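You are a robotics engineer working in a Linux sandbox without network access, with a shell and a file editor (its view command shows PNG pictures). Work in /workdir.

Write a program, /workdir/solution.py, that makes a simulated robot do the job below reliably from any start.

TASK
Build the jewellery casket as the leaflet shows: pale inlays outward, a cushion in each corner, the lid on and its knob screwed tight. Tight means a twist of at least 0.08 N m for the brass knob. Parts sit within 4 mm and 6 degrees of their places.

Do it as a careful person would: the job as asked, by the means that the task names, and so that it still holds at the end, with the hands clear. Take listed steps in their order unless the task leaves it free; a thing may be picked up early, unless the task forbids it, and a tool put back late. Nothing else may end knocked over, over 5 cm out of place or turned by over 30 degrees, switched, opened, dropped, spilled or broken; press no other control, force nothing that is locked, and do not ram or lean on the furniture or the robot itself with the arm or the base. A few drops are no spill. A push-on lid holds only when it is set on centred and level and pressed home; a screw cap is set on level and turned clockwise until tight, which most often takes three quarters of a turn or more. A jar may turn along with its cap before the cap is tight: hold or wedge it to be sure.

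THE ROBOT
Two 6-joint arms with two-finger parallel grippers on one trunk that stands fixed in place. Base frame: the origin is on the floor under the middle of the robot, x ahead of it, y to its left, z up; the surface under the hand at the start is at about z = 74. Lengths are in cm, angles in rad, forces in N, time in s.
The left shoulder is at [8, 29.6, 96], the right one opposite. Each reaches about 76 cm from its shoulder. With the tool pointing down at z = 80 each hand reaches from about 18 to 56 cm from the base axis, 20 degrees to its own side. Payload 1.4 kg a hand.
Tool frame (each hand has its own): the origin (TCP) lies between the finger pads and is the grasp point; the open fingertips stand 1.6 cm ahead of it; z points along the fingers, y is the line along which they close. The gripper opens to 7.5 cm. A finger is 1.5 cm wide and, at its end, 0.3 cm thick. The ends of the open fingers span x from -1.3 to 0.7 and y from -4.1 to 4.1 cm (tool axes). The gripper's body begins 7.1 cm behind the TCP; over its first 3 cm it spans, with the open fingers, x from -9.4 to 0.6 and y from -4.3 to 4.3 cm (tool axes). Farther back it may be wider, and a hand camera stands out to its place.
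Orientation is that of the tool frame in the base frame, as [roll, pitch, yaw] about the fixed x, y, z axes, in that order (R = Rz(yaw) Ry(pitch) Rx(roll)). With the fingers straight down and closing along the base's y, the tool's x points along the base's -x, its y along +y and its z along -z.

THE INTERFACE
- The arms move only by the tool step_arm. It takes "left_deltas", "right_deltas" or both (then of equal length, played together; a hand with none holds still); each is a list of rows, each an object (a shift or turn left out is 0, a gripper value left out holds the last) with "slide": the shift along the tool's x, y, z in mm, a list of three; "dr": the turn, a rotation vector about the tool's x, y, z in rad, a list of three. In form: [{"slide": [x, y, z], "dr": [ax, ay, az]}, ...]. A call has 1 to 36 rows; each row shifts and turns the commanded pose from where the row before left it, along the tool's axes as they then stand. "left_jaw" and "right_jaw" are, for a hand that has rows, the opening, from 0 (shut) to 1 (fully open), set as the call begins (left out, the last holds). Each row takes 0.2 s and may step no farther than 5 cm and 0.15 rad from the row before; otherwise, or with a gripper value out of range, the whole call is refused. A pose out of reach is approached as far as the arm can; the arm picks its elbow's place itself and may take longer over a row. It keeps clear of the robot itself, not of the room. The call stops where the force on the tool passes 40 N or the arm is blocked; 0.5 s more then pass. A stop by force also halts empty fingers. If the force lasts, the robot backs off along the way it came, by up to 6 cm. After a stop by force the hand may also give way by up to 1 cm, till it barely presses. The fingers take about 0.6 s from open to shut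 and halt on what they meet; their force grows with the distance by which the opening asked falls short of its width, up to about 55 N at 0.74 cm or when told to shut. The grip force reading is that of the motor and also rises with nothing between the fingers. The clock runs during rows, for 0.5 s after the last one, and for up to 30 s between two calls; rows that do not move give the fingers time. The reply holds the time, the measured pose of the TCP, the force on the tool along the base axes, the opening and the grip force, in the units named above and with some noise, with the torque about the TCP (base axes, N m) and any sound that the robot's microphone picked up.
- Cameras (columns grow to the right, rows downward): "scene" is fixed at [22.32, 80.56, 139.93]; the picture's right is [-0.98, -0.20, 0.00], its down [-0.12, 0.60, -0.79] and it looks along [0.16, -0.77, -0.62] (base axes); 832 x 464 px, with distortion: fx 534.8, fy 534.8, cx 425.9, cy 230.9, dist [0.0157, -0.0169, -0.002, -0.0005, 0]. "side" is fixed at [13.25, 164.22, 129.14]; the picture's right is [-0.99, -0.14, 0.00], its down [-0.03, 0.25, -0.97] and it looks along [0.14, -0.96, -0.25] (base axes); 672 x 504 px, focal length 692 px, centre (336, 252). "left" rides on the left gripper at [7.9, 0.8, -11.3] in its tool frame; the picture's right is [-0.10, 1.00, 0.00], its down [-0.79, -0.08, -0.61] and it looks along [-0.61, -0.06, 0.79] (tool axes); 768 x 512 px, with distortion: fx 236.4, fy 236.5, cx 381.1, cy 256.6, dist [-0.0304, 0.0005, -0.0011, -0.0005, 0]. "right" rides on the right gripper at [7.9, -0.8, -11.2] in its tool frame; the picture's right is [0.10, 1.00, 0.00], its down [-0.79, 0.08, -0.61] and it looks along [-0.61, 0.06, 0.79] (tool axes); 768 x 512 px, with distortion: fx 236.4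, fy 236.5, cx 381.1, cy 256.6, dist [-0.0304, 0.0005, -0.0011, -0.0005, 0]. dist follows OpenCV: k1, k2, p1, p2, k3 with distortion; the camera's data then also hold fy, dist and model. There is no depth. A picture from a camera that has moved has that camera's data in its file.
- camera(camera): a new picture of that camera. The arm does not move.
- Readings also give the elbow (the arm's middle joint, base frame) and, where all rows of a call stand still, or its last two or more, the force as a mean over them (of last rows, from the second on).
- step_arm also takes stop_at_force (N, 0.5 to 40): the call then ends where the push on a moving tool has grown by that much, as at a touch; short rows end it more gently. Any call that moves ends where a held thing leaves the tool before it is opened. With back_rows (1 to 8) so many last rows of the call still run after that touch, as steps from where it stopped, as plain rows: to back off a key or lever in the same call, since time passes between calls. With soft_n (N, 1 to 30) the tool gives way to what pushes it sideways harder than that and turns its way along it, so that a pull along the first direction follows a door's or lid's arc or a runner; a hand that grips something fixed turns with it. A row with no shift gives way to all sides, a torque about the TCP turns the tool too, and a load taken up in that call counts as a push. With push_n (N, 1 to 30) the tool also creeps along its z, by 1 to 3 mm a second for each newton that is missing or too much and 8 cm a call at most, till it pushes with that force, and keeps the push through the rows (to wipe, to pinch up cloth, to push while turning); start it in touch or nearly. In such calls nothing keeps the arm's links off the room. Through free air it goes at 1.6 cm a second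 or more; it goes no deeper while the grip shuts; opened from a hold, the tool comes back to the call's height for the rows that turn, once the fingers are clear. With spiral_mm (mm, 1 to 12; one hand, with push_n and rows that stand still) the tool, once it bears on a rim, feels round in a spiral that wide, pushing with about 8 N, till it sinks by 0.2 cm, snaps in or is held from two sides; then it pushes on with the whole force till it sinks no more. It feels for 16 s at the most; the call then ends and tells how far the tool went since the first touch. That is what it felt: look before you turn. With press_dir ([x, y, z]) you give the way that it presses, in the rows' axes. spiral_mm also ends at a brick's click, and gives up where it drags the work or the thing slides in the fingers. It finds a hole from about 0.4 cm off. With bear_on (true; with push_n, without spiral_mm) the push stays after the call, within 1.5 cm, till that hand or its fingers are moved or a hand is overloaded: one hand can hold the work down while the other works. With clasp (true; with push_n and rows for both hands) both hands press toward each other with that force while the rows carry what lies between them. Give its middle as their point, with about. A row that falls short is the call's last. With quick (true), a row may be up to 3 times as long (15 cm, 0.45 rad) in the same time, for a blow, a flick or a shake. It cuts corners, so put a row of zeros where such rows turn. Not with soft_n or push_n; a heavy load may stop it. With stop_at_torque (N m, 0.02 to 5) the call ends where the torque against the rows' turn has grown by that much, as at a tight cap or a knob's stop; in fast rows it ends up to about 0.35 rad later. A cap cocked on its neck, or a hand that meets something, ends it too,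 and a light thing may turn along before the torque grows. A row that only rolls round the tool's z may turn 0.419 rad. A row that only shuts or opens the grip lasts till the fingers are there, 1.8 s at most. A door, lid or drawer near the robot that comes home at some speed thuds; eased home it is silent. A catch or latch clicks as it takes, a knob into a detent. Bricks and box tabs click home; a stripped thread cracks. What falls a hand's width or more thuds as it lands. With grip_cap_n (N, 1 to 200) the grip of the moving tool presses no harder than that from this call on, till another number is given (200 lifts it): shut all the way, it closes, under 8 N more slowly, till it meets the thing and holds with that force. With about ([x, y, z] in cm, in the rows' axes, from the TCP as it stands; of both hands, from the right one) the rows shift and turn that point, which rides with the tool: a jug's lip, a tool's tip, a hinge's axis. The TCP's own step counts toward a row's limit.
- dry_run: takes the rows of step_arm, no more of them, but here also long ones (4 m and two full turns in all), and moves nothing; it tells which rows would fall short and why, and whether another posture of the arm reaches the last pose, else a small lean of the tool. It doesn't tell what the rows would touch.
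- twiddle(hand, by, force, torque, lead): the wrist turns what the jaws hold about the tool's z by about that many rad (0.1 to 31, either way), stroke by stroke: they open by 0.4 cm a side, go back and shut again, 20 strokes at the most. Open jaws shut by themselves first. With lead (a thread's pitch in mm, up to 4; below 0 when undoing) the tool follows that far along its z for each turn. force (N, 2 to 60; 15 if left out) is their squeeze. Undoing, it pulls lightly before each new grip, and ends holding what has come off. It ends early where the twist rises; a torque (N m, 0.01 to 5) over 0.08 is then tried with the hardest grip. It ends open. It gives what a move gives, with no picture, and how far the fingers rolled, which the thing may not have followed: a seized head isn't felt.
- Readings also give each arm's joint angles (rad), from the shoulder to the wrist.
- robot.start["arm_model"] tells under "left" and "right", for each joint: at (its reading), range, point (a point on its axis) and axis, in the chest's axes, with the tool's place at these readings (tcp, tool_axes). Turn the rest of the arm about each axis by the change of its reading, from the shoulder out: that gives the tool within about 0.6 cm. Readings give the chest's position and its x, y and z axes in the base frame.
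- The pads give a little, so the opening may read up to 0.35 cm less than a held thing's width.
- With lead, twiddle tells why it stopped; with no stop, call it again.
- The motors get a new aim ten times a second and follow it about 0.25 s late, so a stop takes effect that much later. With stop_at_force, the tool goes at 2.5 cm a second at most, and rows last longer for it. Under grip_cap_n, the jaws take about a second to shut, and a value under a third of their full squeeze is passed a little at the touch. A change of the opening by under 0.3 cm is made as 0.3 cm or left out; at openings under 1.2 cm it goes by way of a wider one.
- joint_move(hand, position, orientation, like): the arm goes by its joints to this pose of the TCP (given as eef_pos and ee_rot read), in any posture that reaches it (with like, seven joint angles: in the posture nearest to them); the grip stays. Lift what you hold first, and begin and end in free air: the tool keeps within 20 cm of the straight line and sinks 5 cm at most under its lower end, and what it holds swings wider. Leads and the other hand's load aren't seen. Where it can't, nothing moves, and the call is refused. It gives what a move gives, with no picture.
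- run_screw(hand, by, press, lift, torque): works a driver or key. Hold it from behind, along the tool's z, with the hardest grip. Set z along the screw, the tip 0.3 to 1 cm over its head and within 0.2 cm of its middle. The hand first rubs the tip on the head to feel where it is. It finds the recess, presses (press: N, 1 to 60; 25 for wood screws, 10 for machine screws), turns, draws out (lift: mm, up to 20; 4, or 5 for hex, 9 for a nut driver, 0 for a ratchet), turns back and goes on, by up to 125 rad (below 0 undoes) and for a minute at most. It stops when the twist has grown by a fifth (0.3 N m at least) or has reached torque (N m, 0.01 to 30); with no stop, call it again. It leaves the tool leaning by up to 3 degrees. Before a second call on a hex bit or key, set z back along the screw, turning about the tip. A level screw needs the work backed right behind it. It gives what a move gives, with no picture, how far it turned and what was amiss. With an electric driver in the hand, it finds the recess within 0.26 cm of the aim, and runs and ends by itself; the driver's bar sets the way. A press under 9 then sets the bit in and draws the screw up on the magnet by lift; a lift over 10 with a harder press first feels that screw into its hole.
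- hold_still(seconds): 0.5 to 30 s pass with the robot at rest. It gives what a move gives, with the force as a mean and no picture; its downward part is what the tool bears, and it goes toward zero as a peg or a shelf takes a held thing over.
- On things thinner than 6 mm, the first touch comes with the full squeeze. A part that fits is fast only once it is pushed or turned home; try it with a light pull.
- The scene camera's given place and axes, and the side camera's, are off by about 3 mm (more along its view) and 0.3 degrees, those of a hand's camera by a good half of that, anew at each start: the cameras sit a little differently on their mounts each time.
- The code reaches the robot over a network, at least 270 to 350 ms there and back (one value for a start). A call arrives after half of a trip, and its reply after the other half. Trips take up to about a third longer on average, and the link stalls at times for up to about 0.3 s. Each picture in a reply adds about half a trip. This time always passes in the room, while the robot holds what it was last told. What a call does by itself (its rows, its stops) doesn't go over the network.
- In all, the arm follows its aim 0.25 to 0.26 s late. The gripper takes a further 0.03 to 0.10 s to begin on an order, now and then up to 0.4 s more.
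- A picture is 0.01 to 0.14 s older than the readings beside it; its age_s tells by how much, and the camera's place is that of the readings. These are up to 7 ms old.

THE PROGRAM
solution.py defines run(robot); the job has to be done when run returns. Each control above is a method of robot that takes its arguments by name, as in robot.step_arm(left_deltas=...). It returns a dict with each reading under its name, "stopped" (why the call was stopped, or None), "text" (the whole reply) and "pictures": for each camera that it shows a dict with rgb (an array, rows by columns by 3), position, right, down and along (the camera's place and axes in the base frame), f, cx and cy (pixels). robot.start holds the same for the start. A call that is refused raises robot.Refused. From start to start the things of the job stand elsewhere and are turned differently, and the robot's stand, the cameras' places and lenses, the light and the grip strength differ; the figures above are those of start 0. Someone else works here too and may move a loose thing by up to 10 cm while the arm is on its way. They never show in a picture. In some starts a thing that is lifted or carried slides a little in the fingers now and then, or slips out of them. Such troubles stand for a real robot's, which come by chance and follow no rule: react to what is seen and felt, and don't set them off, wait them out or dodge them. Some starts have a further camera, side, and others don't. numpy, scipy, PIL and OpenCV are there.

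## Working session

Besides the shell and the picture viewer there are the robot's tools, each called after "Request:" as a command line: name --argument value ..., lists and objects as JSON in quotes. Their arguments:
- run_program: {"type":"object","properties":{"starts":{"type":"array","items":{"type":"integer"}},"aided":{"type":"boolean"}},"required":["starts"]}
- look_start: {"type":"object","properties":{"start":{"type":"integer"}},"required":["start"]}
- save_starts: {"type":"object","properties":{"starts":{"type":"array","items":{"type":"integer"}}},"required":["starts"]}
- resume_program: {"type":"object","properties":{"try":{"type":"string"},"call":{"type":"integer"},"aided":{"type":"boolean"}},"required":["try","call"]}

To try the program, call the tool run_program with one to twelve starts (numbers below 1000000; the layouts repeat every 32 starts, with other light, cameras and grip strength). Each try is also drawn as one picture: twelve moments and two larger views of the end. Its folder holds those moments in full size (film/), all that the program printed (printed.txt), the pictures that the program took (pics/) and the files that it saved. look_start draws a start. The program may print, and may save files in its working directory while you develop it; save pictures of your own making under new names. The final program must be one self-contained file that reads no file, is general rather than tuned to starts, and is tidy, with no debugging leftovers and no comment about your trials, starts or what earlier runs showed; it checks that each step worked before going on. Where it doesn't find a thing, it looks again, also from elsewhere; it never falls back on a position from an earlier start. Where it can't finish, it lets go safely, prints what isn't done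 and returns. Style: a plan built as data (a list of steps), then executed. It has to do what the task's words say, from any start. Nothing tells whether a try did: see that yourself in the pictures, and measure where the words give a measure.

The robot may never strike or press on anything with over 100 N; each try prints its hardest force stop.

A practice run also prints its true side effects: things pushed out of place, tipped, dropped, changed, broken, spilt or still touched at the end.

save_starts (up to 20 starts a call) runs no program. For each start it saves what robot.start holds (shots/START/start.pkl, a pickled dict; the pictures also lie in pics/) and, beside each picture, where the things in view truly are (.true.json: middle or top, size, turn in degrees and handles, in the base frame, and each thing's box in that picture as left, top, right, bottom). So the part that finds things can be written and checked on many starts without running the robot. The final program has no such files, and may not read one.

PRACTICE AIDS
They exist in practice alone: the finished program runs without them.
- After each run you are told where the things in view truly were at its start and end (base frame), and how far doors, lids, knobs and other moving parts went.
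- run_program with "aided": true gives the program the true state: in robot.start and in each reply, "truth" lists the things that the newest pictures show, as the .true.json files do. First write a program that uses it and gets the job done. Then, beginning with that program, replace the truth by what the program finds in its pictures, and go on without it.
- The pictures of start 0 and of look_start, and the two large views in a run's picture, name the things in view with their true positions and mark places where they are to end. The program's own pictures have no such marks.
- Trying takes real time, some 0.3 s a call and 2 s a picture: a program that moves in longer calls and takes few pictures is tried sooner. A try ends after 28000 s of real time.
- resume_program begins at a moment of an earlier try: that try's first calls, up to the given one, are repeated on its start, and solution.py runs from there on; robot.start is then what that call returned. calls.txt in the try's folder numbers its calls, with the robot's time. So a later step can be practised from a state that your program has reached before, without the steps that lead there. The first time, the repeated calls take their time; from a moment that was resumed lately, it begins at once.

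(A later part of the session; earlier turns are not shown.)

```bash
cd /workdir && cat src/work.py
```

```text
from plan import *

# ---------------------------------------------------------------- taking and placing parts

# The play of a part in its seat, and the height from which one that is well inside drops home by itself.
CLEARANCE, SEATED = 0.055, 0.8
# How far a held part may have shifted and turned in the fingers between two looks.
IN_HAND = [0.06, 0.04, 0.05, 0.006, 0.01, 0.008]
# The grip under which the fingers slip round a tight knob, and the twist that shows it to be tight (N, N m).
TWIST_GRIP, TIGHT = 16, 0.11


class Search:
    """Where a seat may truly be against where it is seen: across, along and turned, in its own frame."""

    def __init__(self, half, doubt):
        self.half = half
        spread = np.array([doubt, doubt, min(0.025 / half[1], 0.015)])
        self.guesses = np.random.default_rng(0).standard_t(3, (1500, 3)) * spread
        self.weight = np.ones(len(self.guesses))

    def chance(self, tried, blur):
        """For each attempt and each guess, how likely the part is to go in."""
        off = np.abs(tried[:, None] - self.guesses)
        excess = off[..., :2] + off[..., 2:] * self.half[::-1] - CLEARANCE
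        return (0.5 - 0.5 * np.tanh(excess / blur)).prod(-1)

    def best(self):
        options = self.guesses[:300] * (1, 1, 0.7)
        return options[(self.chance(options, 0.04) @ self.weight).argmax()]

    def blocked(self, tried):
        self.weight *= 1 - 0.85 * self.chance(tried[None], 0.025)[0]


def fit_in_place(body, views, bodies, sigma):
    """Fits a part that should be at rest close to a known pose; gives how well the views bear it out."""
    align(body, views, bodies, [body], sigma, (6, 3, 2))
    return merit(body, views, bodies)


def hides_felt(view, body, bodies):
    """Whether the felt that lies behind a body is indeed hidden."""
    lo, hi = body.shape.bounds
    P, eye = apply(body.T, lo + (hi - lo) * grid(*[np.arange(0.15, 0.9, 0.1)] * 3)), view.T[:3, 3]
    P, others = P[view.shows(P)], [b for b in bodies if b is not body]
    length, material, _, _ = cast(others, eye, P - eye)
    P = P[(material == FELT) & (length > 1)]
    return len(P) < 20 or view.sample(view.project(P)[None], felt_and_velvet(view))[0, :, 0].mean() < 0.55


def steer_by(hand, view, body):
    """Where nothing of the bench is in sight, a part that has kept its place tells where the hand truly is."""
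    seen = Body(body.name, body.shape, body.T)
    worth = best_fit(seen, [view], [seen], [body.T], scatter(1.5), [1, 1, 1, 0.01, 0.01, 0.01])
    note('steered', worth, twist(body.T, seen.T) * MM)  # dev
    if worth > 0.2:
        view.T = body.T @ inv(seen.T) @ view.T
        hand.calibration.learn(hand.q, hand.slack, view.T @ inv(hand.mount))


def inspect(hand, body):
    """Looks at a part from close by, and puts its pose right."""
    world, view, before, grooves = hand.world, hand.look(), body.T, body.grooves
    if fallen(body) and not view.sure:
        steer_by(hand, view, body)
    if body.name in STREWN:
        refine(world.S, body, [view], world.bodies, span=0.45 if view.sure else 1.35)
        if body.merit < 0.2:
            other, rest = Body(body.name, body.shape, before), [b for b in world.bodies if b is not body]
            refine(world.S, other, [view], rest + [other], resting_poses(world.S, other, rest, True), 1.35)
            if other.merit > max(0.21, body.merit + 0.12):
                body.T, body.merit, body.grooves = other.T, other.merit, other.grooves
        # A thing that a search has found again where it was doubted is there, however poorly it shows from here.
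        there = (body.merit > 0.03 or agreement(body, [view], world.bodies)[1] < 15
                 or any(apart(before, T)[0] < 0.8 for T in world.doubted))
    else:
        sigma = [0.1, 0.1, 0.01, 0.002, 0.002 if body.shape is LID else 0.03, 0.02]
        body.merit = fit_in_place(body, [view], world.bodies, sigma)
        there = hides_felt(view, body, world.bodies)
    note('inspect', body.name, there, body.merit, body.grooves, agreement(body, [view], world.bodies)[1], twist(before, body.T) * MM, body=body)  # dev
    if not there:
        world.bodies.remove(body)
        world.doubted.append(before)
        raise Trouble(f'the {body.name} is not where it was seen')
    distance, angle = apart(before, body.T)
    if body.merit < (0.15 if distance > 0.6 else 0.03):
        body.T, body.grooves = before, grooves
    elif distance > 1.5 or angle > 0.3:
        raise Replan(f'the {body.name} lies otherwise than it seemed')


def fit_held(hand, sigma):
    """Looks how the held part lies in the hand; sigma is along and about the tool's axes at the pads."""
    check_grip(hand)
    body, bodies, views = hand.held, hand.world.bodies, [hand.look(), hand.overview()]
    tool, pad = views[0].tool, inv(hand.grip) @ PAD
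    R = pad[:3, :3]
    root = np.block([[R, np.cross(pad[:3, 3], R.T).T], [np.zeros((3, 3)), R]]) * sigma
    worth = fit_in_place(body, views, bodies, root)
    if body.name == 'cushion':
        onto_button(body, views[0], bodies)
    if body.name == 'knob' and worth < 0.12:
        # It may have slid along the pads, which takes both views to tell.
        seen, along_pads = body.T, scatter(1.05)[:, [0, 2, 1]] @ tool[:3, :3].T
        if best_fit(body, views, bodies, [seen], along_pads, root) < 0.25 or merit(body, views[1:], bodies) < 0.15:
            body.T = seen
        note('slid', merit(body, views, bodies), twist(seen, body.T) * MM)  # dev
    note('held', worth, twist(hand.grip @ pad, inv(tool) @ body.T @ pad) * MM, body=body)  # dev
    hand.grip = inv(tool) @ body.T
    return views


def pick(hand, body, pinch):
    """Takes a part and lifts it clear."""
    kind = kind_of(body)

    def goal():
        pose = skewed(body.T, pinch, body.skew)
        lean, _ = stance(hand, kind, pose, pinch, (0, 1.5), pinch[:3, 3])
        return leant(hand, pose, (pinch @ PAD)[:3, 3], lean) @ pinch

    hand.rebase()
    hand.set_jaw(kind.opening + 2 * abs(body.skew))
    hand.travel(hand.raised(goal()))
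    inspect(hand, body)
    hand.go(hand.raised(goal(), apply(body.T, body.shape.P)[:, 2].max() + 0.5), step=1.2)
    inspect(hand, body)
    T = goal()
    hand.go(shifted(T, 0.2 * (body.name == 'lid') * Z), step=0.8)
    hand.nudge(T, within=0.1, landing=False)
    if body.name == 'lid' or hand.tool[2, 3] < T[2, 3] - 0.25:
        hand.swing(T[2, 3] - hand.tool[2, 3] - 0.35 * (body.name == 'lid'), np.eye(4))
        hand.relax()
    hand.look()
    if body_distance(T) < 3 and np.linalg.norm((hand.tool - T)[:2, 3]) > 0.35:
        raise Unreachable(f'the {hand.side} hand is held off the {body.name}')
    pad, lean = inv(hand.tool) @ body.T @ pinch @ PAD, apart(body.T @ pinch, T)[1]
    if kind.thin and lean > 3 * DEG:
        # A hard grip would wedge a leaning board in its slot: it is drawn out lightly first.
        hand.set_jaw(0, 3)
        outward = unit((T[:3, 2] - body.T[:3, :3] @ pinch[:3, 2]) * (1, 1, 0))
        hand.go(shifted(hand.tool, 1.8 * Z + 0.25 * outward), step=0.06, free=False)
        note('drawn', lean / DEG, hand.gap, hand.squeeze)  # dev
    hand.set_jaw(0, kind.force)
    if not kind.fits(hand.gap):
        hand.set_jaw(kind.opening)
        if body.name in STREWN:
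            hand.world.bodies.remove(body)
        raise Trouble(f'the fingers did not close on the {body.name}')
    squared = frame(pad[:3, 3] * (1, 0, 1), ry(np.arctan2(pad[0, 2], pad[2, 2])))
    hand.hold(body, squared @ inv(pinch @ PAD))
    hand.go(shifted(hand.tool, 1.5 * Z), step=0.5, free=False)
    hand.rise()
    views = fit_held(hand, [0.1, 0.05, 0.08 + lean / 2, 0.01, 0.01, 0.015])
    if body.name == 'post' and body.skew and upright(body.T) and merit(body, views, hand.world.bodies) < 0.15:
        raise Replan('the post has not come square between the fingers')


def aim(hand, seat, level, views):
    """The seat as the parts that take the held one at that level truly stand."""
    world, gates = hand.world, KINDS[hand.held.name].gates
    _, name, points = ([gates[0]] + [gate for gate in gates if gate[0] > level - 0.4])[-1]
    if not name:
        return seat
    points, shifts = apply(seat, np.c_[points, np.full(len(points), gates[0][0])]), []
    for point in points:
        host = min(world.fitted(name), key=lambda b: np.linalg.norm(b.middle() - point))
        if views[0].sure:
            sigma = [0.03, 0.03, 0.005, 0.003, 0.003, 0.025 / host.shape.bounds[1, 1]]
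            fit_in_place(host, views, world.bodies, sigma)
        shifts.append(apply(host.T @ inv(host.seat), point) - point)
    arms, shifts = (points - points.mean(0)) * (1, 1, 0), np.array(shifts) * (1, 1, 0)
    turn = np.cross(arms, shifts)[:, 2].sum() / ((arms ** 2).sum() + 1e-6)
    note('aim', name, shifts[:, :2].ravel() * 10, turn / DEG)  # dev
    return twisted(seat, np.r_[shifts.mean(0), 0, 0, turn])


def height(hand, seat):
    """How far the highest end of the held part's lower edge is above the seat."""
    ends = hand.held.shape.bounds[1, 1] * np.array([-Y, Y])
    return apply(hand.tool @ hand.grip, ends)[:, 2].max() - seat[2, 3]


def check_grip(hand):
    """Makes sure that the fingers still have what they took."""
    body = hand.held
    if hand.gap < kind_of(body).width and not kind_of(body).fits(hand.gap):
        hand.held, hand.load = None, np.zeros(3)
        hand.world.bodies.remove(body)
        raise Trouble(f'the {body.name} has slipped from the fingers')


def sink(hand, seat, rider):
    """Lowers the held part into its seat for as long as it follows; gives the height at which it stays."""
    for _ in range(8):
        level = max(height(hand, seat) - 1.4, -0.45)
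        hand.go(shifted(seat, level * Z) @ inv(rider), step=0.3, free=False)
        note('sink', level, height(hand, seat), hand.force)  # dev
        if level < -0.4 or height(hand, seat) > level + 0.6:
            break
    hand.look(learn=False)
    return hand.held.T[2, 3] - seat[2, 3]


def shake_down(hand, seat, rider, level):
    """Sinks the held part; where it sticks well inside, it is lifted a little and let down at places round about."""
    left = sink(hand, seat, rider)
    for k in range(1, 15):
        if SEATED < left < level - 1.1:
            aside = shifted(seat, 0.09 * np.sqrt(k) * rz(2.4 * k) @ X)
            hand.go(shifted(aside, (left + 0.5) * Z) @ inv(rider), step=0.3, free=False)
            left = sink(hand, aside, rider)
            note('shaken', k, left * 10, twist(np.eye(4), inv(seat) @ hand.held.T) * MM)  # dev
    return left


def hover(hand, seat, level, slant):
    """Brings the held part just over a level above its seat; gives the seat as it is seen from there."""
    for _ in range(2):
        J = hand.chain.jacobian(hand.q, hand.grip[:3, 3])
        hand.go(shifted(seat, level * Z + 0.6 * J[:3, 1] / J[2, 1]) @ inv(hand.grip @ slant), step=0.4)
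        hand.rebase(if_astray=True)
        target = aim(hand, seat, level, fit_held(hand, IN_HAND))
        if apart(hand.held.T @ slant, shifted(target, level * Z))[0] < 1.5:
            break
    return target


def insert(hand, seat, doubt):
    """Feels the held part into its seat: sets it down where the seat most likely is, till it goes in."""
    body, kind = hand.held, KINDS[hand.held.name]
    level, half = kind.gates[0][0], body.shape.bounds[1, :2] if body.name != 'post' else np.full(2, 0.43)
    lean, _ = stance(hand, kind, seat, inv(hand.grip), (0, level + 0.8), np.zeros(3))
    slant = inv(leant(hand, seat, np.zeros(3), lean)) @ seat
    hand.travel(shifted(seat, (level + 1.6) * Z) @ inv(hand.grip @ slant))
    fit_held(hand, IN_HAND)
    search, bias, target, misfits = Search(half, doubt), np.zeros(3), None, 0
    note('insert', body.name, 'lean', lean / DEG, 'q', hand.q)  # dev
    for attempt in range(20):
        if target is None or attempt % 6 == 0:
            target = hover(hand, seat, level, slant)
        entry, rider, wish = shifted(target, level * Z), hand.grip @ slant, search.best()
        x, y, yaw = wish - bias
        hand.nudge(entry @ frame((x, y, 0), rz(yaw)), rider, 0.03 + 0.002 * half[1], half[1])
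        hand.swing(-height(hand, entry) - 0.7, rider)
        check_grip(hand)
        read = twist(np.eye(4), inv(entry) @ hand.tool @ rider)  # dev
        landed = twist(np.eye(4), inv(entry) @ hand.look(learn=False).tool @ rider)
        note('landed', 'wish', wish * (10, 10, 57), 'seen', landed * MM, 'read', read[:3] * 10, body=body)  # dev
        before, top = height(hand, entry), landed[2] + kind.thin * half[1] * abs(landed[3])
        if top > -0.33:
            hand.swing(-1.2 if kind.thin else -1.5, rider)
        given = before - height(hand, entry)
        entered = given > 0.35 or top - given < -0.33
        left = level + landed[2]
        if entered:
            left = sink(hand, target, rider) if lean else shake_down(hand, target, rider, level)
        note('pushed', given * 10)  # dev
        if entered: note('sunk', attempt, left * 10, twist(np.eye(4), inv(target) @ body.T) * MM, body=body)  # dev
        if left < min(SEATED, level - 0.35) or lean and left < level - 0.45:
            return left
        if entered:
            hand.go(shifted(hand.tool, max(level + 0.8 - left, 0.6) * Z), step=0.3, free=False)
            target, misfits = None, misfits + 1
            if misfits > 1:
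                break
        elif 0.25 < landed[2] < 1.5:
            # It has touched down early, so it has slid down in the fingers.
            hand.grip, target = inv(hand.tool) @ shifted(hand.tool @ hand.grip, -landed[2] * Z), None
        search.blocked(landed[[0, 1, 5]])
        bias += (landed[[0, 1, 5]] - wish).clip(-0.15, 0.15) / min(attempt + 2, 4)
    raise Trouble(f'the {body.name} does not go in')


def lower(hand, T):
    """Brings the held part down onto bare felt."""
    hand.travel(shifted(T, 1.5 * Z) @ inv(hand.grip))
    fit_held(hand, IN_HAND)
    hand.go(shifted(T, 0.5 * Z) @ inv(hand.grip), step=0.4)
    hand.nudge(T, hand.grip, 0.2)
    hand.swing(-height(hand, T) - 0.2, hand.grip)


def outward(world, seat):
    """The way from a seat toward its corner of the casket."""
    return world.S[:3, :3] @ unit(np.sign(apply(inv(world.S), seat[:3, 3]) * (1, 1, 0)))


def lower_cushion(hand, seat):
    """Brings the held cushion down between the walls of its corner, as deep as the fingers can follow."""
    out = outward(hand.world, seat)
    hand.travel(shifted(seat, (PANEL_TALL + 1.2) * Z - 0.28 * out) @ inv(hand.grip))
    fit_held(hand, IN_HAND)
    hand.go(shifted(seat, (DIVIDER_TALL + 0.7) * Z - 0.2 * out) @ inv(hand.grip), step=0.4, free=False)
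    fit_held(hand, IN_HAND)
    hand.nudge(shifted(seat, DIVIDER_TALL * Z + 0.12 * out), hand.grip, 0.05)
    hand.swing(RIM_Z - 0.35 - apply(hand.tool, hand_corners(hand.gap))[:, 2].min(), hand.grip)
    note('dropping', twist(seat, hand.tool @ hand.grip) * MM, out)  # dev


def press(hand, body, point, depth=0.9):
    """Pushes shut fingers down on a point of a part, aiming so much deeper; gives how high over it they stay."""
    def awkwardness(T):
        effort = strain(hand, T) + strain(hand, hand.raised(T, clear)) + 12 * (1 + T[2, 2]) + apart(hand.tool, T)[1]
        return effort + 20 * max(0, 0.4 - hand.world.room(T, 0, 0, others)[0]) if effort < np.inf else effort

    others, clear = hand.world.cloud(point, [body], 20), max(hand.lowest(hand.tool), hand.world.ceiling())
    T = min(pinches([point + 0.8 * Z], range(-180, 180, 20), range(0, 41, 10), (0.1, 0, 1.6)), key=awkwardness)
    hand.travel(hand.raised(T, clear), clear, jaw=0, grip_cap_n=8)
    hand.look()
    hand.go(shifted(T, -(0.8 + depth) * Z), step=0.4, free=False)
    high = hand.lowest(hand.look(learn=False).tool) - point[2]
    note('pressed', body.name, depth, high * 10, twist(T, hand.tool)[:2] * 10, hand.force, 'pitch', np.arccos(-T[2, 2]) / DEG)  # dev
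    hand.rise()
    return high


def press_home(hand, body, seat):
    """Presses a post or a board down, and feels whether it stands as high as it should."""
    high = press(hand, body, apply(seat, body.shape.bounds[1, 2] * Z))
    if high > 0.3:
        body.T = shifted(seat, high * Z)
        raise Trouble(f'the {body.name} has not gone all the way down')
    if high < -0.55 and body.name == 'post' and body.merit < 0.05:
        hand.world.bodies.remove(body)
        raise Trouble('the post has not stayed where it was put')


def bed_down(hand, cushion, seat):
    """Feels whether a cushion lies flat in its corner; if it is caught on a divider, it is pushed down on that side."""
    top, inward = apply(seat, CUSHION_TALL * Z), -outward(hand.world, seat)
    for depth in 1, 2, 2.8, None:
        if press(hand, cushion, top + 0.6 * inward) < 0.3:
            return
        for turn in (0.8, -0.8) if depth else ():
            press(hand, cushion, top + 1.2 * rz(turn) @ inward, depth)
    print('A cushion does not lie flat in its corner.')


def start_thread(hand, seat):
    """Lets the held knob down over its stud and gives it a first turn."""
    level = KINDS['knob'].gates[0][0]
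    hand.travel(shifted(seat, (level + 1.6) * Z) @ inv(hand.grip))
    fit_held(hand, IN_HAND)
    for x, y in (0, 0), (0, 0), (0.2, 0), (-0.2, 0), (0, 0.2), (0, -0.2):
        target = hover(hand, seat, level, np.eye(4))
        hand.nudge(shifted(target, (x, y, level)), hand.grip, 0.05)
        hand.swing(-height(hand, target) - 0.5, hand.grip)
        view, knob = hand.look(learn=False), hand.held
        note('landed', twist(target, knob.T) * MM, body=knob)  # dev
        early, sight = knob.T[2, 3] - target[2, 3] - level, knob.middle() - view.T[:3, 3]
        if early < -0.07:
            turns = [target @ frame(0.2 * Z, rz(-angle * DEG)) @ inv(hand.grip) for angle in range(5, 46, 5)]
            return hand.follow([T for T in turns if strain(hand, T) < np.inf] or turns[:1], free=False)
        if early > 0.2:
            # It hangs lower than it seemed, which the camera cannot tell along its line of sight.
            hand.grip = inv(view.tool) @ shifted(knob.T, unit(sight) * min(early / abs(unit(sight)[2]), 0.9))
    raise Trouble('the knob does not go onto its stud')


def knob_height(hand, knob):
    """Looks how high the knob stands on its stud."""
    world, view = hand.world, hand.look()
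    lid, = world.fitted('lid')
    lid.T = frame((*lid.T[:2, 3], lid.seat[2, 3]), rz(heading(lid.T)))
    fit_in_place(lid, [view], world.bodies, [0.2, 0.2, 0.01, 0.002, 0.002, 0.04])
    knob.T = lid.T @ frame((LID_TOP + 0.25) * Z)
    knob.merit = fit_in_place(knob, [view], world.bodies, [0.03, 0.03, 0.4, 0.01, 0.01, 0.01])
    note('knob', (knob.T[2, 3] - lid.T[2, 3] - LID_TOP) * 10, knob.merit, 'lid', merit(lid, [view], world.bodies), twist(lid.seat, lid.T) * MM, body=knob)  # dev
    return knob.T[2, 3] - lid.T[2, 3] - LID_TOP


def best_stroke(hands, knob):
    """The hand that turns the knob most easily, its pinch, and the angles at which a stroke begins and ends."""
    world, options, angles = hands[0].world, [], range(-180, 181, 15)
    axis, cloud = frame(knob.T[:3, 3]), world.cloud(knob.T[:3, 3], [knob])
    for hand, pinch in product(hands, pinches([2.05 * Z], [0], range(0, 46, 5), (0, 0, 1.1))):
        ring = [axis @ frame(R=rz(angle * DEG)) @ pinch for angle in angles]
        costs = [strain(hand, shifted(T, Z)) for T in ring]
        costs = [cost if cost < 20 and min(world.room(T, 2.4, 3.6, cloud)) > 0.3 else np.inf
                 for cost, T in zip(costs, ring)]
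        options += [(max(costs[k:k + n + 1]) + 12 * (1 + pinch[2, 2]) + 24 / n, hand, pinch, angles[k + n], angles[k])
                    for n in range(2, 9) for k in range(len(angles) - n)]
    cost, *stroke = min(options, key=lambda option: option[0])
    if np.isinf(cost):
        raise Trouble('no hand can turn the knob')
    return stroke


def screw(hand, knob, pinch, first, last):
    """Turns the knob clockwise, stroke by stroke, till it is down and has twice stood up to the twist."""
    lid, = hand.world.fitted('lid')

    def poses(start, end, step=4):
        axis = frame((*(lid.T[:2, 3] + lid.seat[:2, 3]) / 2, lid.seat[2, 3] + LID_TOP))
        angles = np.linspace(start, end, 2 + abs(end - start) // step)[1:]
        return [axis @ frame(R=rz(angle * DEG)) @ pinch for angle in angles]

    note('screw', hand.side, np.arccos(-pinch[2, 2]) / DEG, first, last)  # dev
    hand.travel(shifted(poses(first, first)[0], 2.2 * Z), jaw=3.6)
    knob_height(hand, knob)
    hand.go(poses(first, first)[0], step=0.6)
    start, grip, twists, proofs, down = first, TWIST_GRIP, [], 0, 0
    for k in range(14 * 360 // (first - last)):
        if k % 5 == 4:
            hand.rebase()
        gap = knob_height(hand, knob)
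        down += (first - last) * (gap < 0.05 and knob.merit > 0.1)
        if gap < 0.16 and proofs > 1 or down > 1200:
            return
        hand.set_jaw(0, grip)
        if not KINDS['knob'].fits(hand.gap):
            raise Trouble('the fingers did not close on the knob')
        hand.follow(poses(start, last), free=False)
        twists.append(hand.reply[hand.side + '_torque'][2])
        resisted = twists[-1] - np.median(twists[:-1]) if k > 1 else 0
        proofs += resisted > TIGHT and gap < 0.2
        note('stroke', len(twists), twists[-1], proofs, grip, hand.gap, hand.squeeze, (hand.command - hand.q)[5] * 1e3, hand.force)  # dev
        if resisted < 1.4 * TIGHT and (gap < 0.1 and resisted > TIGHT / 2 or down > 720):
            # The fingers slip too early to prove the twist.
            grip = min(1.3 * grip, 40)
        hand.relax()
        hand.set_jaw(3.6)
        start = last + 30 if resisted > TIGHT else first
        hand.follow(poses(last, start, 7))
    raise Trouble('the knob does not get tight')


def check_lid(hand, lid):
    """Looks whether the lid still sits well; if not, it finds how it lies and counts it as loose."""
    world, views, seat = hand.world, [hand.look(), hand.overview()], lid.seat
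    starts = [shifted(seat, z * Z) @ frame(R=rz(yaw * DEG)) for z, turns in ((0, range(-6, 7, 3)), (0.5, range(-30, 10, 3)))
              for yaw in turns]
    worth = fit_in_place(lid, views, world.bodies, [0.3, 0.3, 0.1, 0.01, 0.01, 0.05])
    if worth < 0.15:
        best_fit(lid, views, world.bodies, starts, scatter(2, 0.2), [0.2, 0.2, 0.2, 0.03, 0.03, 0.03])
    off = twist(seat, lid.T)
    note('lid', worth, merit(lid, views, world.bodies), off * MM, body=lid)  # dev
    if np.hypot(*off[:2]) > 0.22 or abs(off[5]) > 3.5 * DEG or off[2] > 0.2:
        lid.seat = None


def settle(hand, body, target):
    """Looks where a part that was let go at a target has come to rest."""
    world, views = hand.world, [hand.look(), hand.overview()]
    body.T = target
    body.stops.append(target)
    body.merit, seen = fit_in_place(body, views, world.bodies, on_the_ground(target, 0.15, 0.05)), body.T
    note('left', body.name, body.merit, twist(target, seen) * MM, body=body)  # dev
    if body.name == 'post' and body.merit > 0:
        turn_by_grooves(body, views, world.bodies, body.T[:3, :3] @ body.grooves)
        note('grooves', body.grooves, apart(body.T, seen)[1] / DEG)  # dev
        if apart(body.T, seen)[1] > 1:
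            raise Replan('the post has its grooves elsewhere than it seemed')


def check_seated(hand, body, seat):
    """Makes sure, by look or by touch, that a part which was let go is in its seat."""
    if body.shape is LID:
        body.T = body.seat = seat
        return check_lid(hand, body)
    if body.name == 'knob':
        if knob_height(hand, body) > 0.75 or body.merit < 0.05:
            body.T = seat if body.merit < 0.05 else body.T
            raise Trouble('the knob has not stayed on its stud')
    elif body.name == 'cushion':
        body.T = seat
        with suppress(Unreachable):
            bed_down(hand, body, seat)
    else:
        settle(hand, body, seat)
        with suppress(Unreachable):
            press_home(hand, body, seat)
    body.seat = seat


def place(move, doubt=0.045):
    """Puts the held part at its target, which may be seen amiss by about the doubt, and checks that it stays there."""
    hand, body, target = move.hand, move.body, move.target
    kind, left = kind_of(body), 0
    if not move.final:
        lower(hand, target)
    elif body.name == 'cushion':
        lower_cushion(hand, target)
    elif body.name == 'knob':
        start_thread(hand, target)
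    else:
        left = insert(hand, target, doubt)
    if left > SEATED:
        # The board leans in the mouth of its grooves: pushed upright between loose fingers, it slides down.
        across, sine = target[:3, 0], abs(body.T[:3, 2] @ target[:3, 0])
        way = across * ((target[:3, 3] - apply(hand.tool, PAD[:3, 3])) @ across)
        hand.let_go(kind.width + 0.45 + 1.7 * sine)
        hand.go(shifted(hand.tool, way + 0.3 * unit(way)), step=0.15)
        hand.set_jaw(kind.opening)
    else:
        hand.let_go(kind.opening - 0.7 * move.final)
    hand.rise(hand.world.ceiling() + 0.5)
    (check_seated if move.final else settle)(hand, body, target)


def haul(hand, T, shift):
    """Takes the mat by its holed strip at T, eases its weight and slides it, pulling as hard as that takes."""
    world = hand.world
    hand.rebase()
    hand.travel(hand.raised(T), jaw=4.4)
    for goal in hand.raised(T, STRIP_Z + 0.6), T:
        hand.look()
        hand.go(goal, step=0.8)
    hand.set_jaw(0)
    start, hand.load = hand.tool, 3 * Z
    try:
        for _ in range(45):
            done = (hand.tool - start)[:3, 3] * (1, 1, 0)
            step = (shift - done) * min(1, 1.5 / np.linalg.norm(shift - done))
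            if (shift - done) @ unit(shift) < 0.4 or not 2.3 < hand.gap < 3.5 or np.linalg.norm(hand.load) > 30:
                break
            hand.follow(between(shifted(start, done), shifted(start, done + step), 0.3), free=False)
            hand.load = hand.load + 1.3 * (done + step - (hand.tool - start)[:3, 3]) * (1, 1, 0)
            note('hauled', twist(start, hand.tool) * MM, hand.load, hand.force, hand.gap)  # dev
    finally:
        world.move_bench(shifted(world.S, (hand.tool - start)[:3, 3] * (1, 1, 0)))
        hand.load = np.zeros(3)
        hand.relax()
        hand.set_jaw(4.4)
        hand.rise()


def track_bench(hand, pivot):
    """Looks with the fixed camera how the mat has turned about the point that it was slid by."""
    world, view = hand.world, hand.overview(aligned=False)
    guess = world.S  # dev
    sigma = [0.5, 0.5, 0.001, 0.0001, 0.0001, 0.03]
    starts = [frame(pivot, rz(angle * DEG)) @ frame(-pivot) @ world.S for angle in np.arange(-15, 15.1, 1.5)]
    best_fit(world.bench, [view], [world.table, world.bench], starts, scatter(1.2, 0.3), sigma)
    for _ in range(2):
        world.move_bench(frame(world.bench.T[:3, 3] * (1, 1, 0), rz(heading(world.bench.T))))
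        share, _ = align(world.bench, [view], world.bodies, [world.bench], sigma, (3, 2))
    world.move_bench(frame(world.bench.T[:3, 3] * (1, 1, 0), rz(heading(world.bench.T))))
    note('tracked', share, twist(guess, world.S) * MM, 'S', world.S[:2, 3], heading(world.S) / DEG)  # dev
    if share < 0.4:
        raise Trouble('the mat is not seen where it should be')


def put_down(hand):
    """Stands the held part on bare felt, wherever the hand does so most easily, or else where it was taken from."""
    body, world = hand.held, hand.world
    check_grip(hand)

    def awkwardness(T):
        tool = T @ inv(hand.grip)
        room, above = world.room(tool, hand.gap, kind_of(body).opening, world.cloud(T[:3, 3], [body]))
        return strain(hand, tool) + strain(hand, shifted(tool, 2 * Z)) + 30 * (room < 0.15 or above < 0.1)

    spots = free_spots(world, body, [frame(R=rz(yaw * DEG)) for yaw in range(0, 360, 30)], 5)
    spot = min([hand.taken_from] + spots, key=lambda T: 25 if T is hand.taken_from else awkwardness(T))
    place(Move(hand, body, inv(hand.grip), spot, False))
```

Request:
save_starts --starts '[13]'

```text
shots/13: start.pkl, pics/000_scene.true.json, pics/000_right.true.json, pics/000_left.true.json, pics/000_side.true.json
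```

```bash
cd /workdir && cmp solution.py v/solution_041.py && echo same && ls -lat runs | head -5 && ls -la --time-style=full-iso solution.py dev/cy.py && cat src/job.py
```

```text
same
total 504
drwxr-xr-x   4 agent agent 4096 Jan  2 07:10 041_start6029
drwxr-xr-x   4 agent agent 4096 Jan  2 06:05 041_start6037
drwxr-xr-x   4 agent agent 4096 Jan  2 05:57 041_start6040
drwxr-xr-x   4 agent agent 4096 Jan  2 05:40 041_start6026
-rw-r--r-- 1 agent agent   2473 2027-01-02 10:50:43.077863516 +0000 dev/cy.py
-rw-r--r-- 1 agent agent 125077 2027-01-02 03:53:08.527376304 +0000 solution.py
from work import *

# ---------------------------------------------------------------- the job

# What is done, to which part, and to how many of it: the leaflet's steps in their order, with the mat slid
# within easy reach once the posts stand, and slid back at the end.
PLAN = [('secure', 'post', 4), ('clear', 'mat', 1), ('draw', 'mat', 1), ('fit', 'post', 4),
        ('fit', 'long panel', 2), ('fit', 'short panel', 2), ('fit', 'long divider', 1), ('fit', 'cross divider', 2),
        ('fit', 'cushion', 4), ('fit', 'lid', 1), ('fit', 'knob', 1), ('tighten', 'knob', 1),
        ('fit', 'lid with knob', 1), ('push_back', 'mat', 1)]
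# The actions that only make the others easier: the job goes on if one of them fails.
AIDS = ('secure', 'clear', 'draw')
# Where each hand looks over its side of the bench from: x, y from the base, z, yaw and pitch.
LOOKOUTS = np.array([(-14, 22, 98, 0, 0), (-9, 24, 93, -75, 0), (-14, 4, 94, 15, 10), (-6, 2, 92, -60, 5)])
# How they are varied from one survey to the next.
ELSEWHERE = np.array([(0, 0, 0, 0, 0), (5, 8, -1, 20, 10), (-4, -3, 2, -20, -5)])
# How much trouble one step may take before it is given up.
PATIENCE = 10


class Job:
    def __init__(self, robot):
        self.robot, self.world, self.hands, self.busy = robot, None, [], []
        self.surveys, self.troubled = 0, None

    def begin(self):
        """Finds the bench and everything on it."""
        for _ in range(3):
            S = find_bench(View(self.robot.camera(camera='scene')['pictures']['scene']))
            if S is not None:
                break
        else:
            raise Trouble('the mat is not found')
        self.world = World(S)
        self.hands = [Hand(self.robot, side, self.world) for side in ('left', 'right')]
        self.busy = list(self.hands)
        views = self.survey()
        self.world.bodies.append(find_leaflet(S, views, self.world.bodies))
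        self.search(views)

    def use(self, hand):
        """Gets every other hand out of the way."""
        for other in self.busy:
            if other is not hand:
                other.travel(frame((27, other.sense * 47, 100), downward(other.sense * 0.3)), 88)
        self.busy = [hand] if hand else []

    def survey(self):
        """Pictures of the whole bench, from the fixed camera and from both hands."""
        world = self.world
        self.use(None)
        views = [self.hands[0].overview()]
        for hand in self.hands[::-1]:
            self.use(hand)
            for x, y, z, yaw, pitch in LOOKOUTS + ELSEWHERE[self.surveys % len(ELSEWHERE)]:
                place = (np.clip(world.S[0, 3] + x, 30, 44), world.S[1, 3] + hand.sense * y, z)
                with suppress(Unreachable):
                    hand.travel(hand.raised(frame(place, downward(hand.sense * yaw * DEG, pitch * DEG))), 88)
                    views.append(hand.look())
        self.surveys += 1
        return [view for view in views if view.sure]

    def search(self, views):
        """Looks in the views for the parts whose places are not known: anywhere if strewn, else where they are kept."""
        world = self.world
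        for name, count in STREWN.items():
            missing = count - sum(b.name == name for b in world.bodies)
            if missing:
                world.bodies += find_loose(world.S, views, world.bodies, name, KINDS[name].shape, missing)
        for body in kit_as_laid_out(world.S)[2:]:
            known = [b for b in world.bodies if b.shape is body.shape]
            missing = len(known) < len(KINDS[body.name].seats) and all(apart(body.T, b.T)[0] > 1 for b in known)
            if missing and merit(body, views, world.bodies + [body]) > 0.28:
                world.bodies.append(body)

    def find_all(self, *names):
        """Searches the bench anew if the place of any strewn part of these names is not known."""
        if any(sum(b.name == name for b in self.world.bodies) < STREWN.get(name, 0) for name in names):
            self.search(self.survey())

    def miss(self, name):
        """Forgets what was known of the loose parts of that name, and searches the bench anew."""
        for body in self.world.loose(name):
            body.barred = []
            if name in STREWN:
                self.world.bodies.remove(body)
        self.search(self.survey())
        raise Missing(f'no {name} is found that a hand can bring to its place')

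    def make(self, move):
        """Carries a move out, with a second, wider go at placing a part that is still in the hand."""
        note('move', move.hand.side, move.body.middle(), move.target[:3, 3], move.final, move.body.skew / DEG, 'tool', Rotation.from_matrix((move.target @ move.pinch)[:3, :3] @ DOWN).as_euler('xyz') / DEG)  # dev
        self.use(move.hand)
        try:
            pick(move.hand, move.body, move.pinch)
            try:
                place(move)
            except Trouble as trouble:
                if isinstance(trouble, Unreachable) or not move.hand.held:
                    raise
                note('TROUBLE (again)', trouble)  # dev
                move.hand.rise()
                place(move, doubt=0.16)
        except Unreachable:
            move.body.barred.append((move.hand, move.pinch))
            raise

    def fit(self, name, count):
        """Brings one part of that name into its seat, or nearer to it; true once so many are seated."""
        if len(self.world.fitted(name)) >= count:
            return True
        checkpoint(self, name)  # dev
        self.find_all(name)
        self.make(choose(self.hands, self.world.loose(name)) or self.miss(name))

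    def secure(self, name, _):
        """Seats one part that would topple on the sliding mat; true once no more can be seated as the mat lies."""
        checkpoint(self, name)  # dev
        self.find_all(name)
        move = choose(self.hands, self.world.loose(name))
        return not move or self.make(move)

    def clear(self, *_):
        """Takes one part out of the way that the mat will slide; true once that way is clear."""
        world = self.world
        if working_shift(world).any():
            self.find_all(*STREWN)
        bodies = in_the_way(world, working_shift(world))
        if not bodies:
            return True
        checkpoint(self, bodies[0].name)  # dev
        self.make(next(filter(None, (shelve(self.hands, body) for body in bodies)), None) or self.miss(bodies[0].name))

    def slide(self, shift):
        """Slides the mat, and searches anew for things that lay against it or may have toppled."""
        world = self.world
        checkpoint(self, 'mat')  # dev
        hand, T = best_haul(self.hands, shift)
        self.use(hand)
        before = world.S
        unsteady = world.loose('post') + [b for b in world.loose('cushion') if not world.rides(b) and b.T[2, 2] < 0.99]
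        try:
            haul(hand, T, shift)
        finally:
            self.use(None)
            track_bench(hand, (T + world.S - before)[:3, 3])
        world.bodies = [b for b in world.bodies if b not in unsteady]
        if unsteady:
            self.search(self.survey())

    def draw(self, *_):
        """Draws the mat within easy reach of both hands; true once it is there, or if its way is not clear."""
        shift = working_shift(self.world)
        return not shift.any() or in_the_way(self.world, shift) or self.slide(shift)

    def push_back(self, *_):
        """Pushes the mat back, all but a little way that keeps it off the leaflet; true once it is there."""
        way = apply(self.world.table.T, MAT_MIDDLE) - apply(self.world.S, MAT_MIDDLE)
        return np.linalg.norm(way) < 3.3 or self.slide(way - 1.5 * X)

    def tighten(self, name, count):
        """Screws the knob tight, from when on it is one part with the lid."""
        if not self.fit(name, count):
            return False
        checkpoint(self, 'tighten')  # dev
        (lid,), (knob,) = self.world.fitted('lid'), self.world.fitted(name)
        hand, *stroke = best_stroke(self.hands, knob)
        self.use(hand)
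        try:
            screw(hand, knob, *stroke)
        finally:
            hand.set_jaw(3.8)
        hand.rise()
        self.world.bodies.remove(knob)
        lid.name = 'lid with knob'
        check_lid(hand, lid)
        return True

    def recover(self):
        """Gets the hands clear and empty, if there has been a trouble."""
        for hand in self.busy if self.troubled else ():
            if not hand.held and hand.squeeze > 3:
                hand.set_jaw(hand.gap + 1.2)
            hand.rise()
            if hand.held:
                put_down(hand)
        self.troubled = None

    def carry_out(self, action, name, count):
        """Works at a step of the plan till it is done, starting afresh after each trouble."""
        patience = PATIENCE / (1 + (action in AIDS))
        while patience > 0:
            try:
                self.recover()
                if getattr(self, action)(name, count):
                    return
                patience -= 0.3
            except Trouble as trouble:
                note('TROUBLE', trouble)  # dev
                self.troubled, patience = trouble, patience - trouble.weight
        if action not in AIDS:
            raise self.troubled or Trouble(f'the {name} takes too many moves')

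    def withdraw(self):
        """Sets down whatever is still held, leaves the mat where it was, and takes the hands away from the work."""
        for action in self.recover, lambda: self.world and self.carry_out(*PLAN[-1]), lambda: self.use(None):
            with suppress(Trouble, self.robot.Refused):
                action()


def run(robot):
    robot = Spy(robot)  # dev
    job, steps = Job(robot), list(PLAN)
    try:
        if restore(job, robot): Job.begin = lambda self: None  # dev
        job.begin()
        while steps:
            job.carry_out(*steps[0])
            steps.pop(0)
        note('DONE')  # dev
    except Exception as trouble:
        import traceback; note('GIVEUP' if isinstance(trouble, Trouble) else 'CRASH', traceback.format_exc().replace('\n', ' | ')[-700:])  # dev
        job.troubled = trouble
        print(f'Stopped, since {trouble}. Not done:', ', '.join(f'{action} {name}' for action, name, _ in steps))
    finally:
        job.withdraw()
        robot.save()  # dev
```

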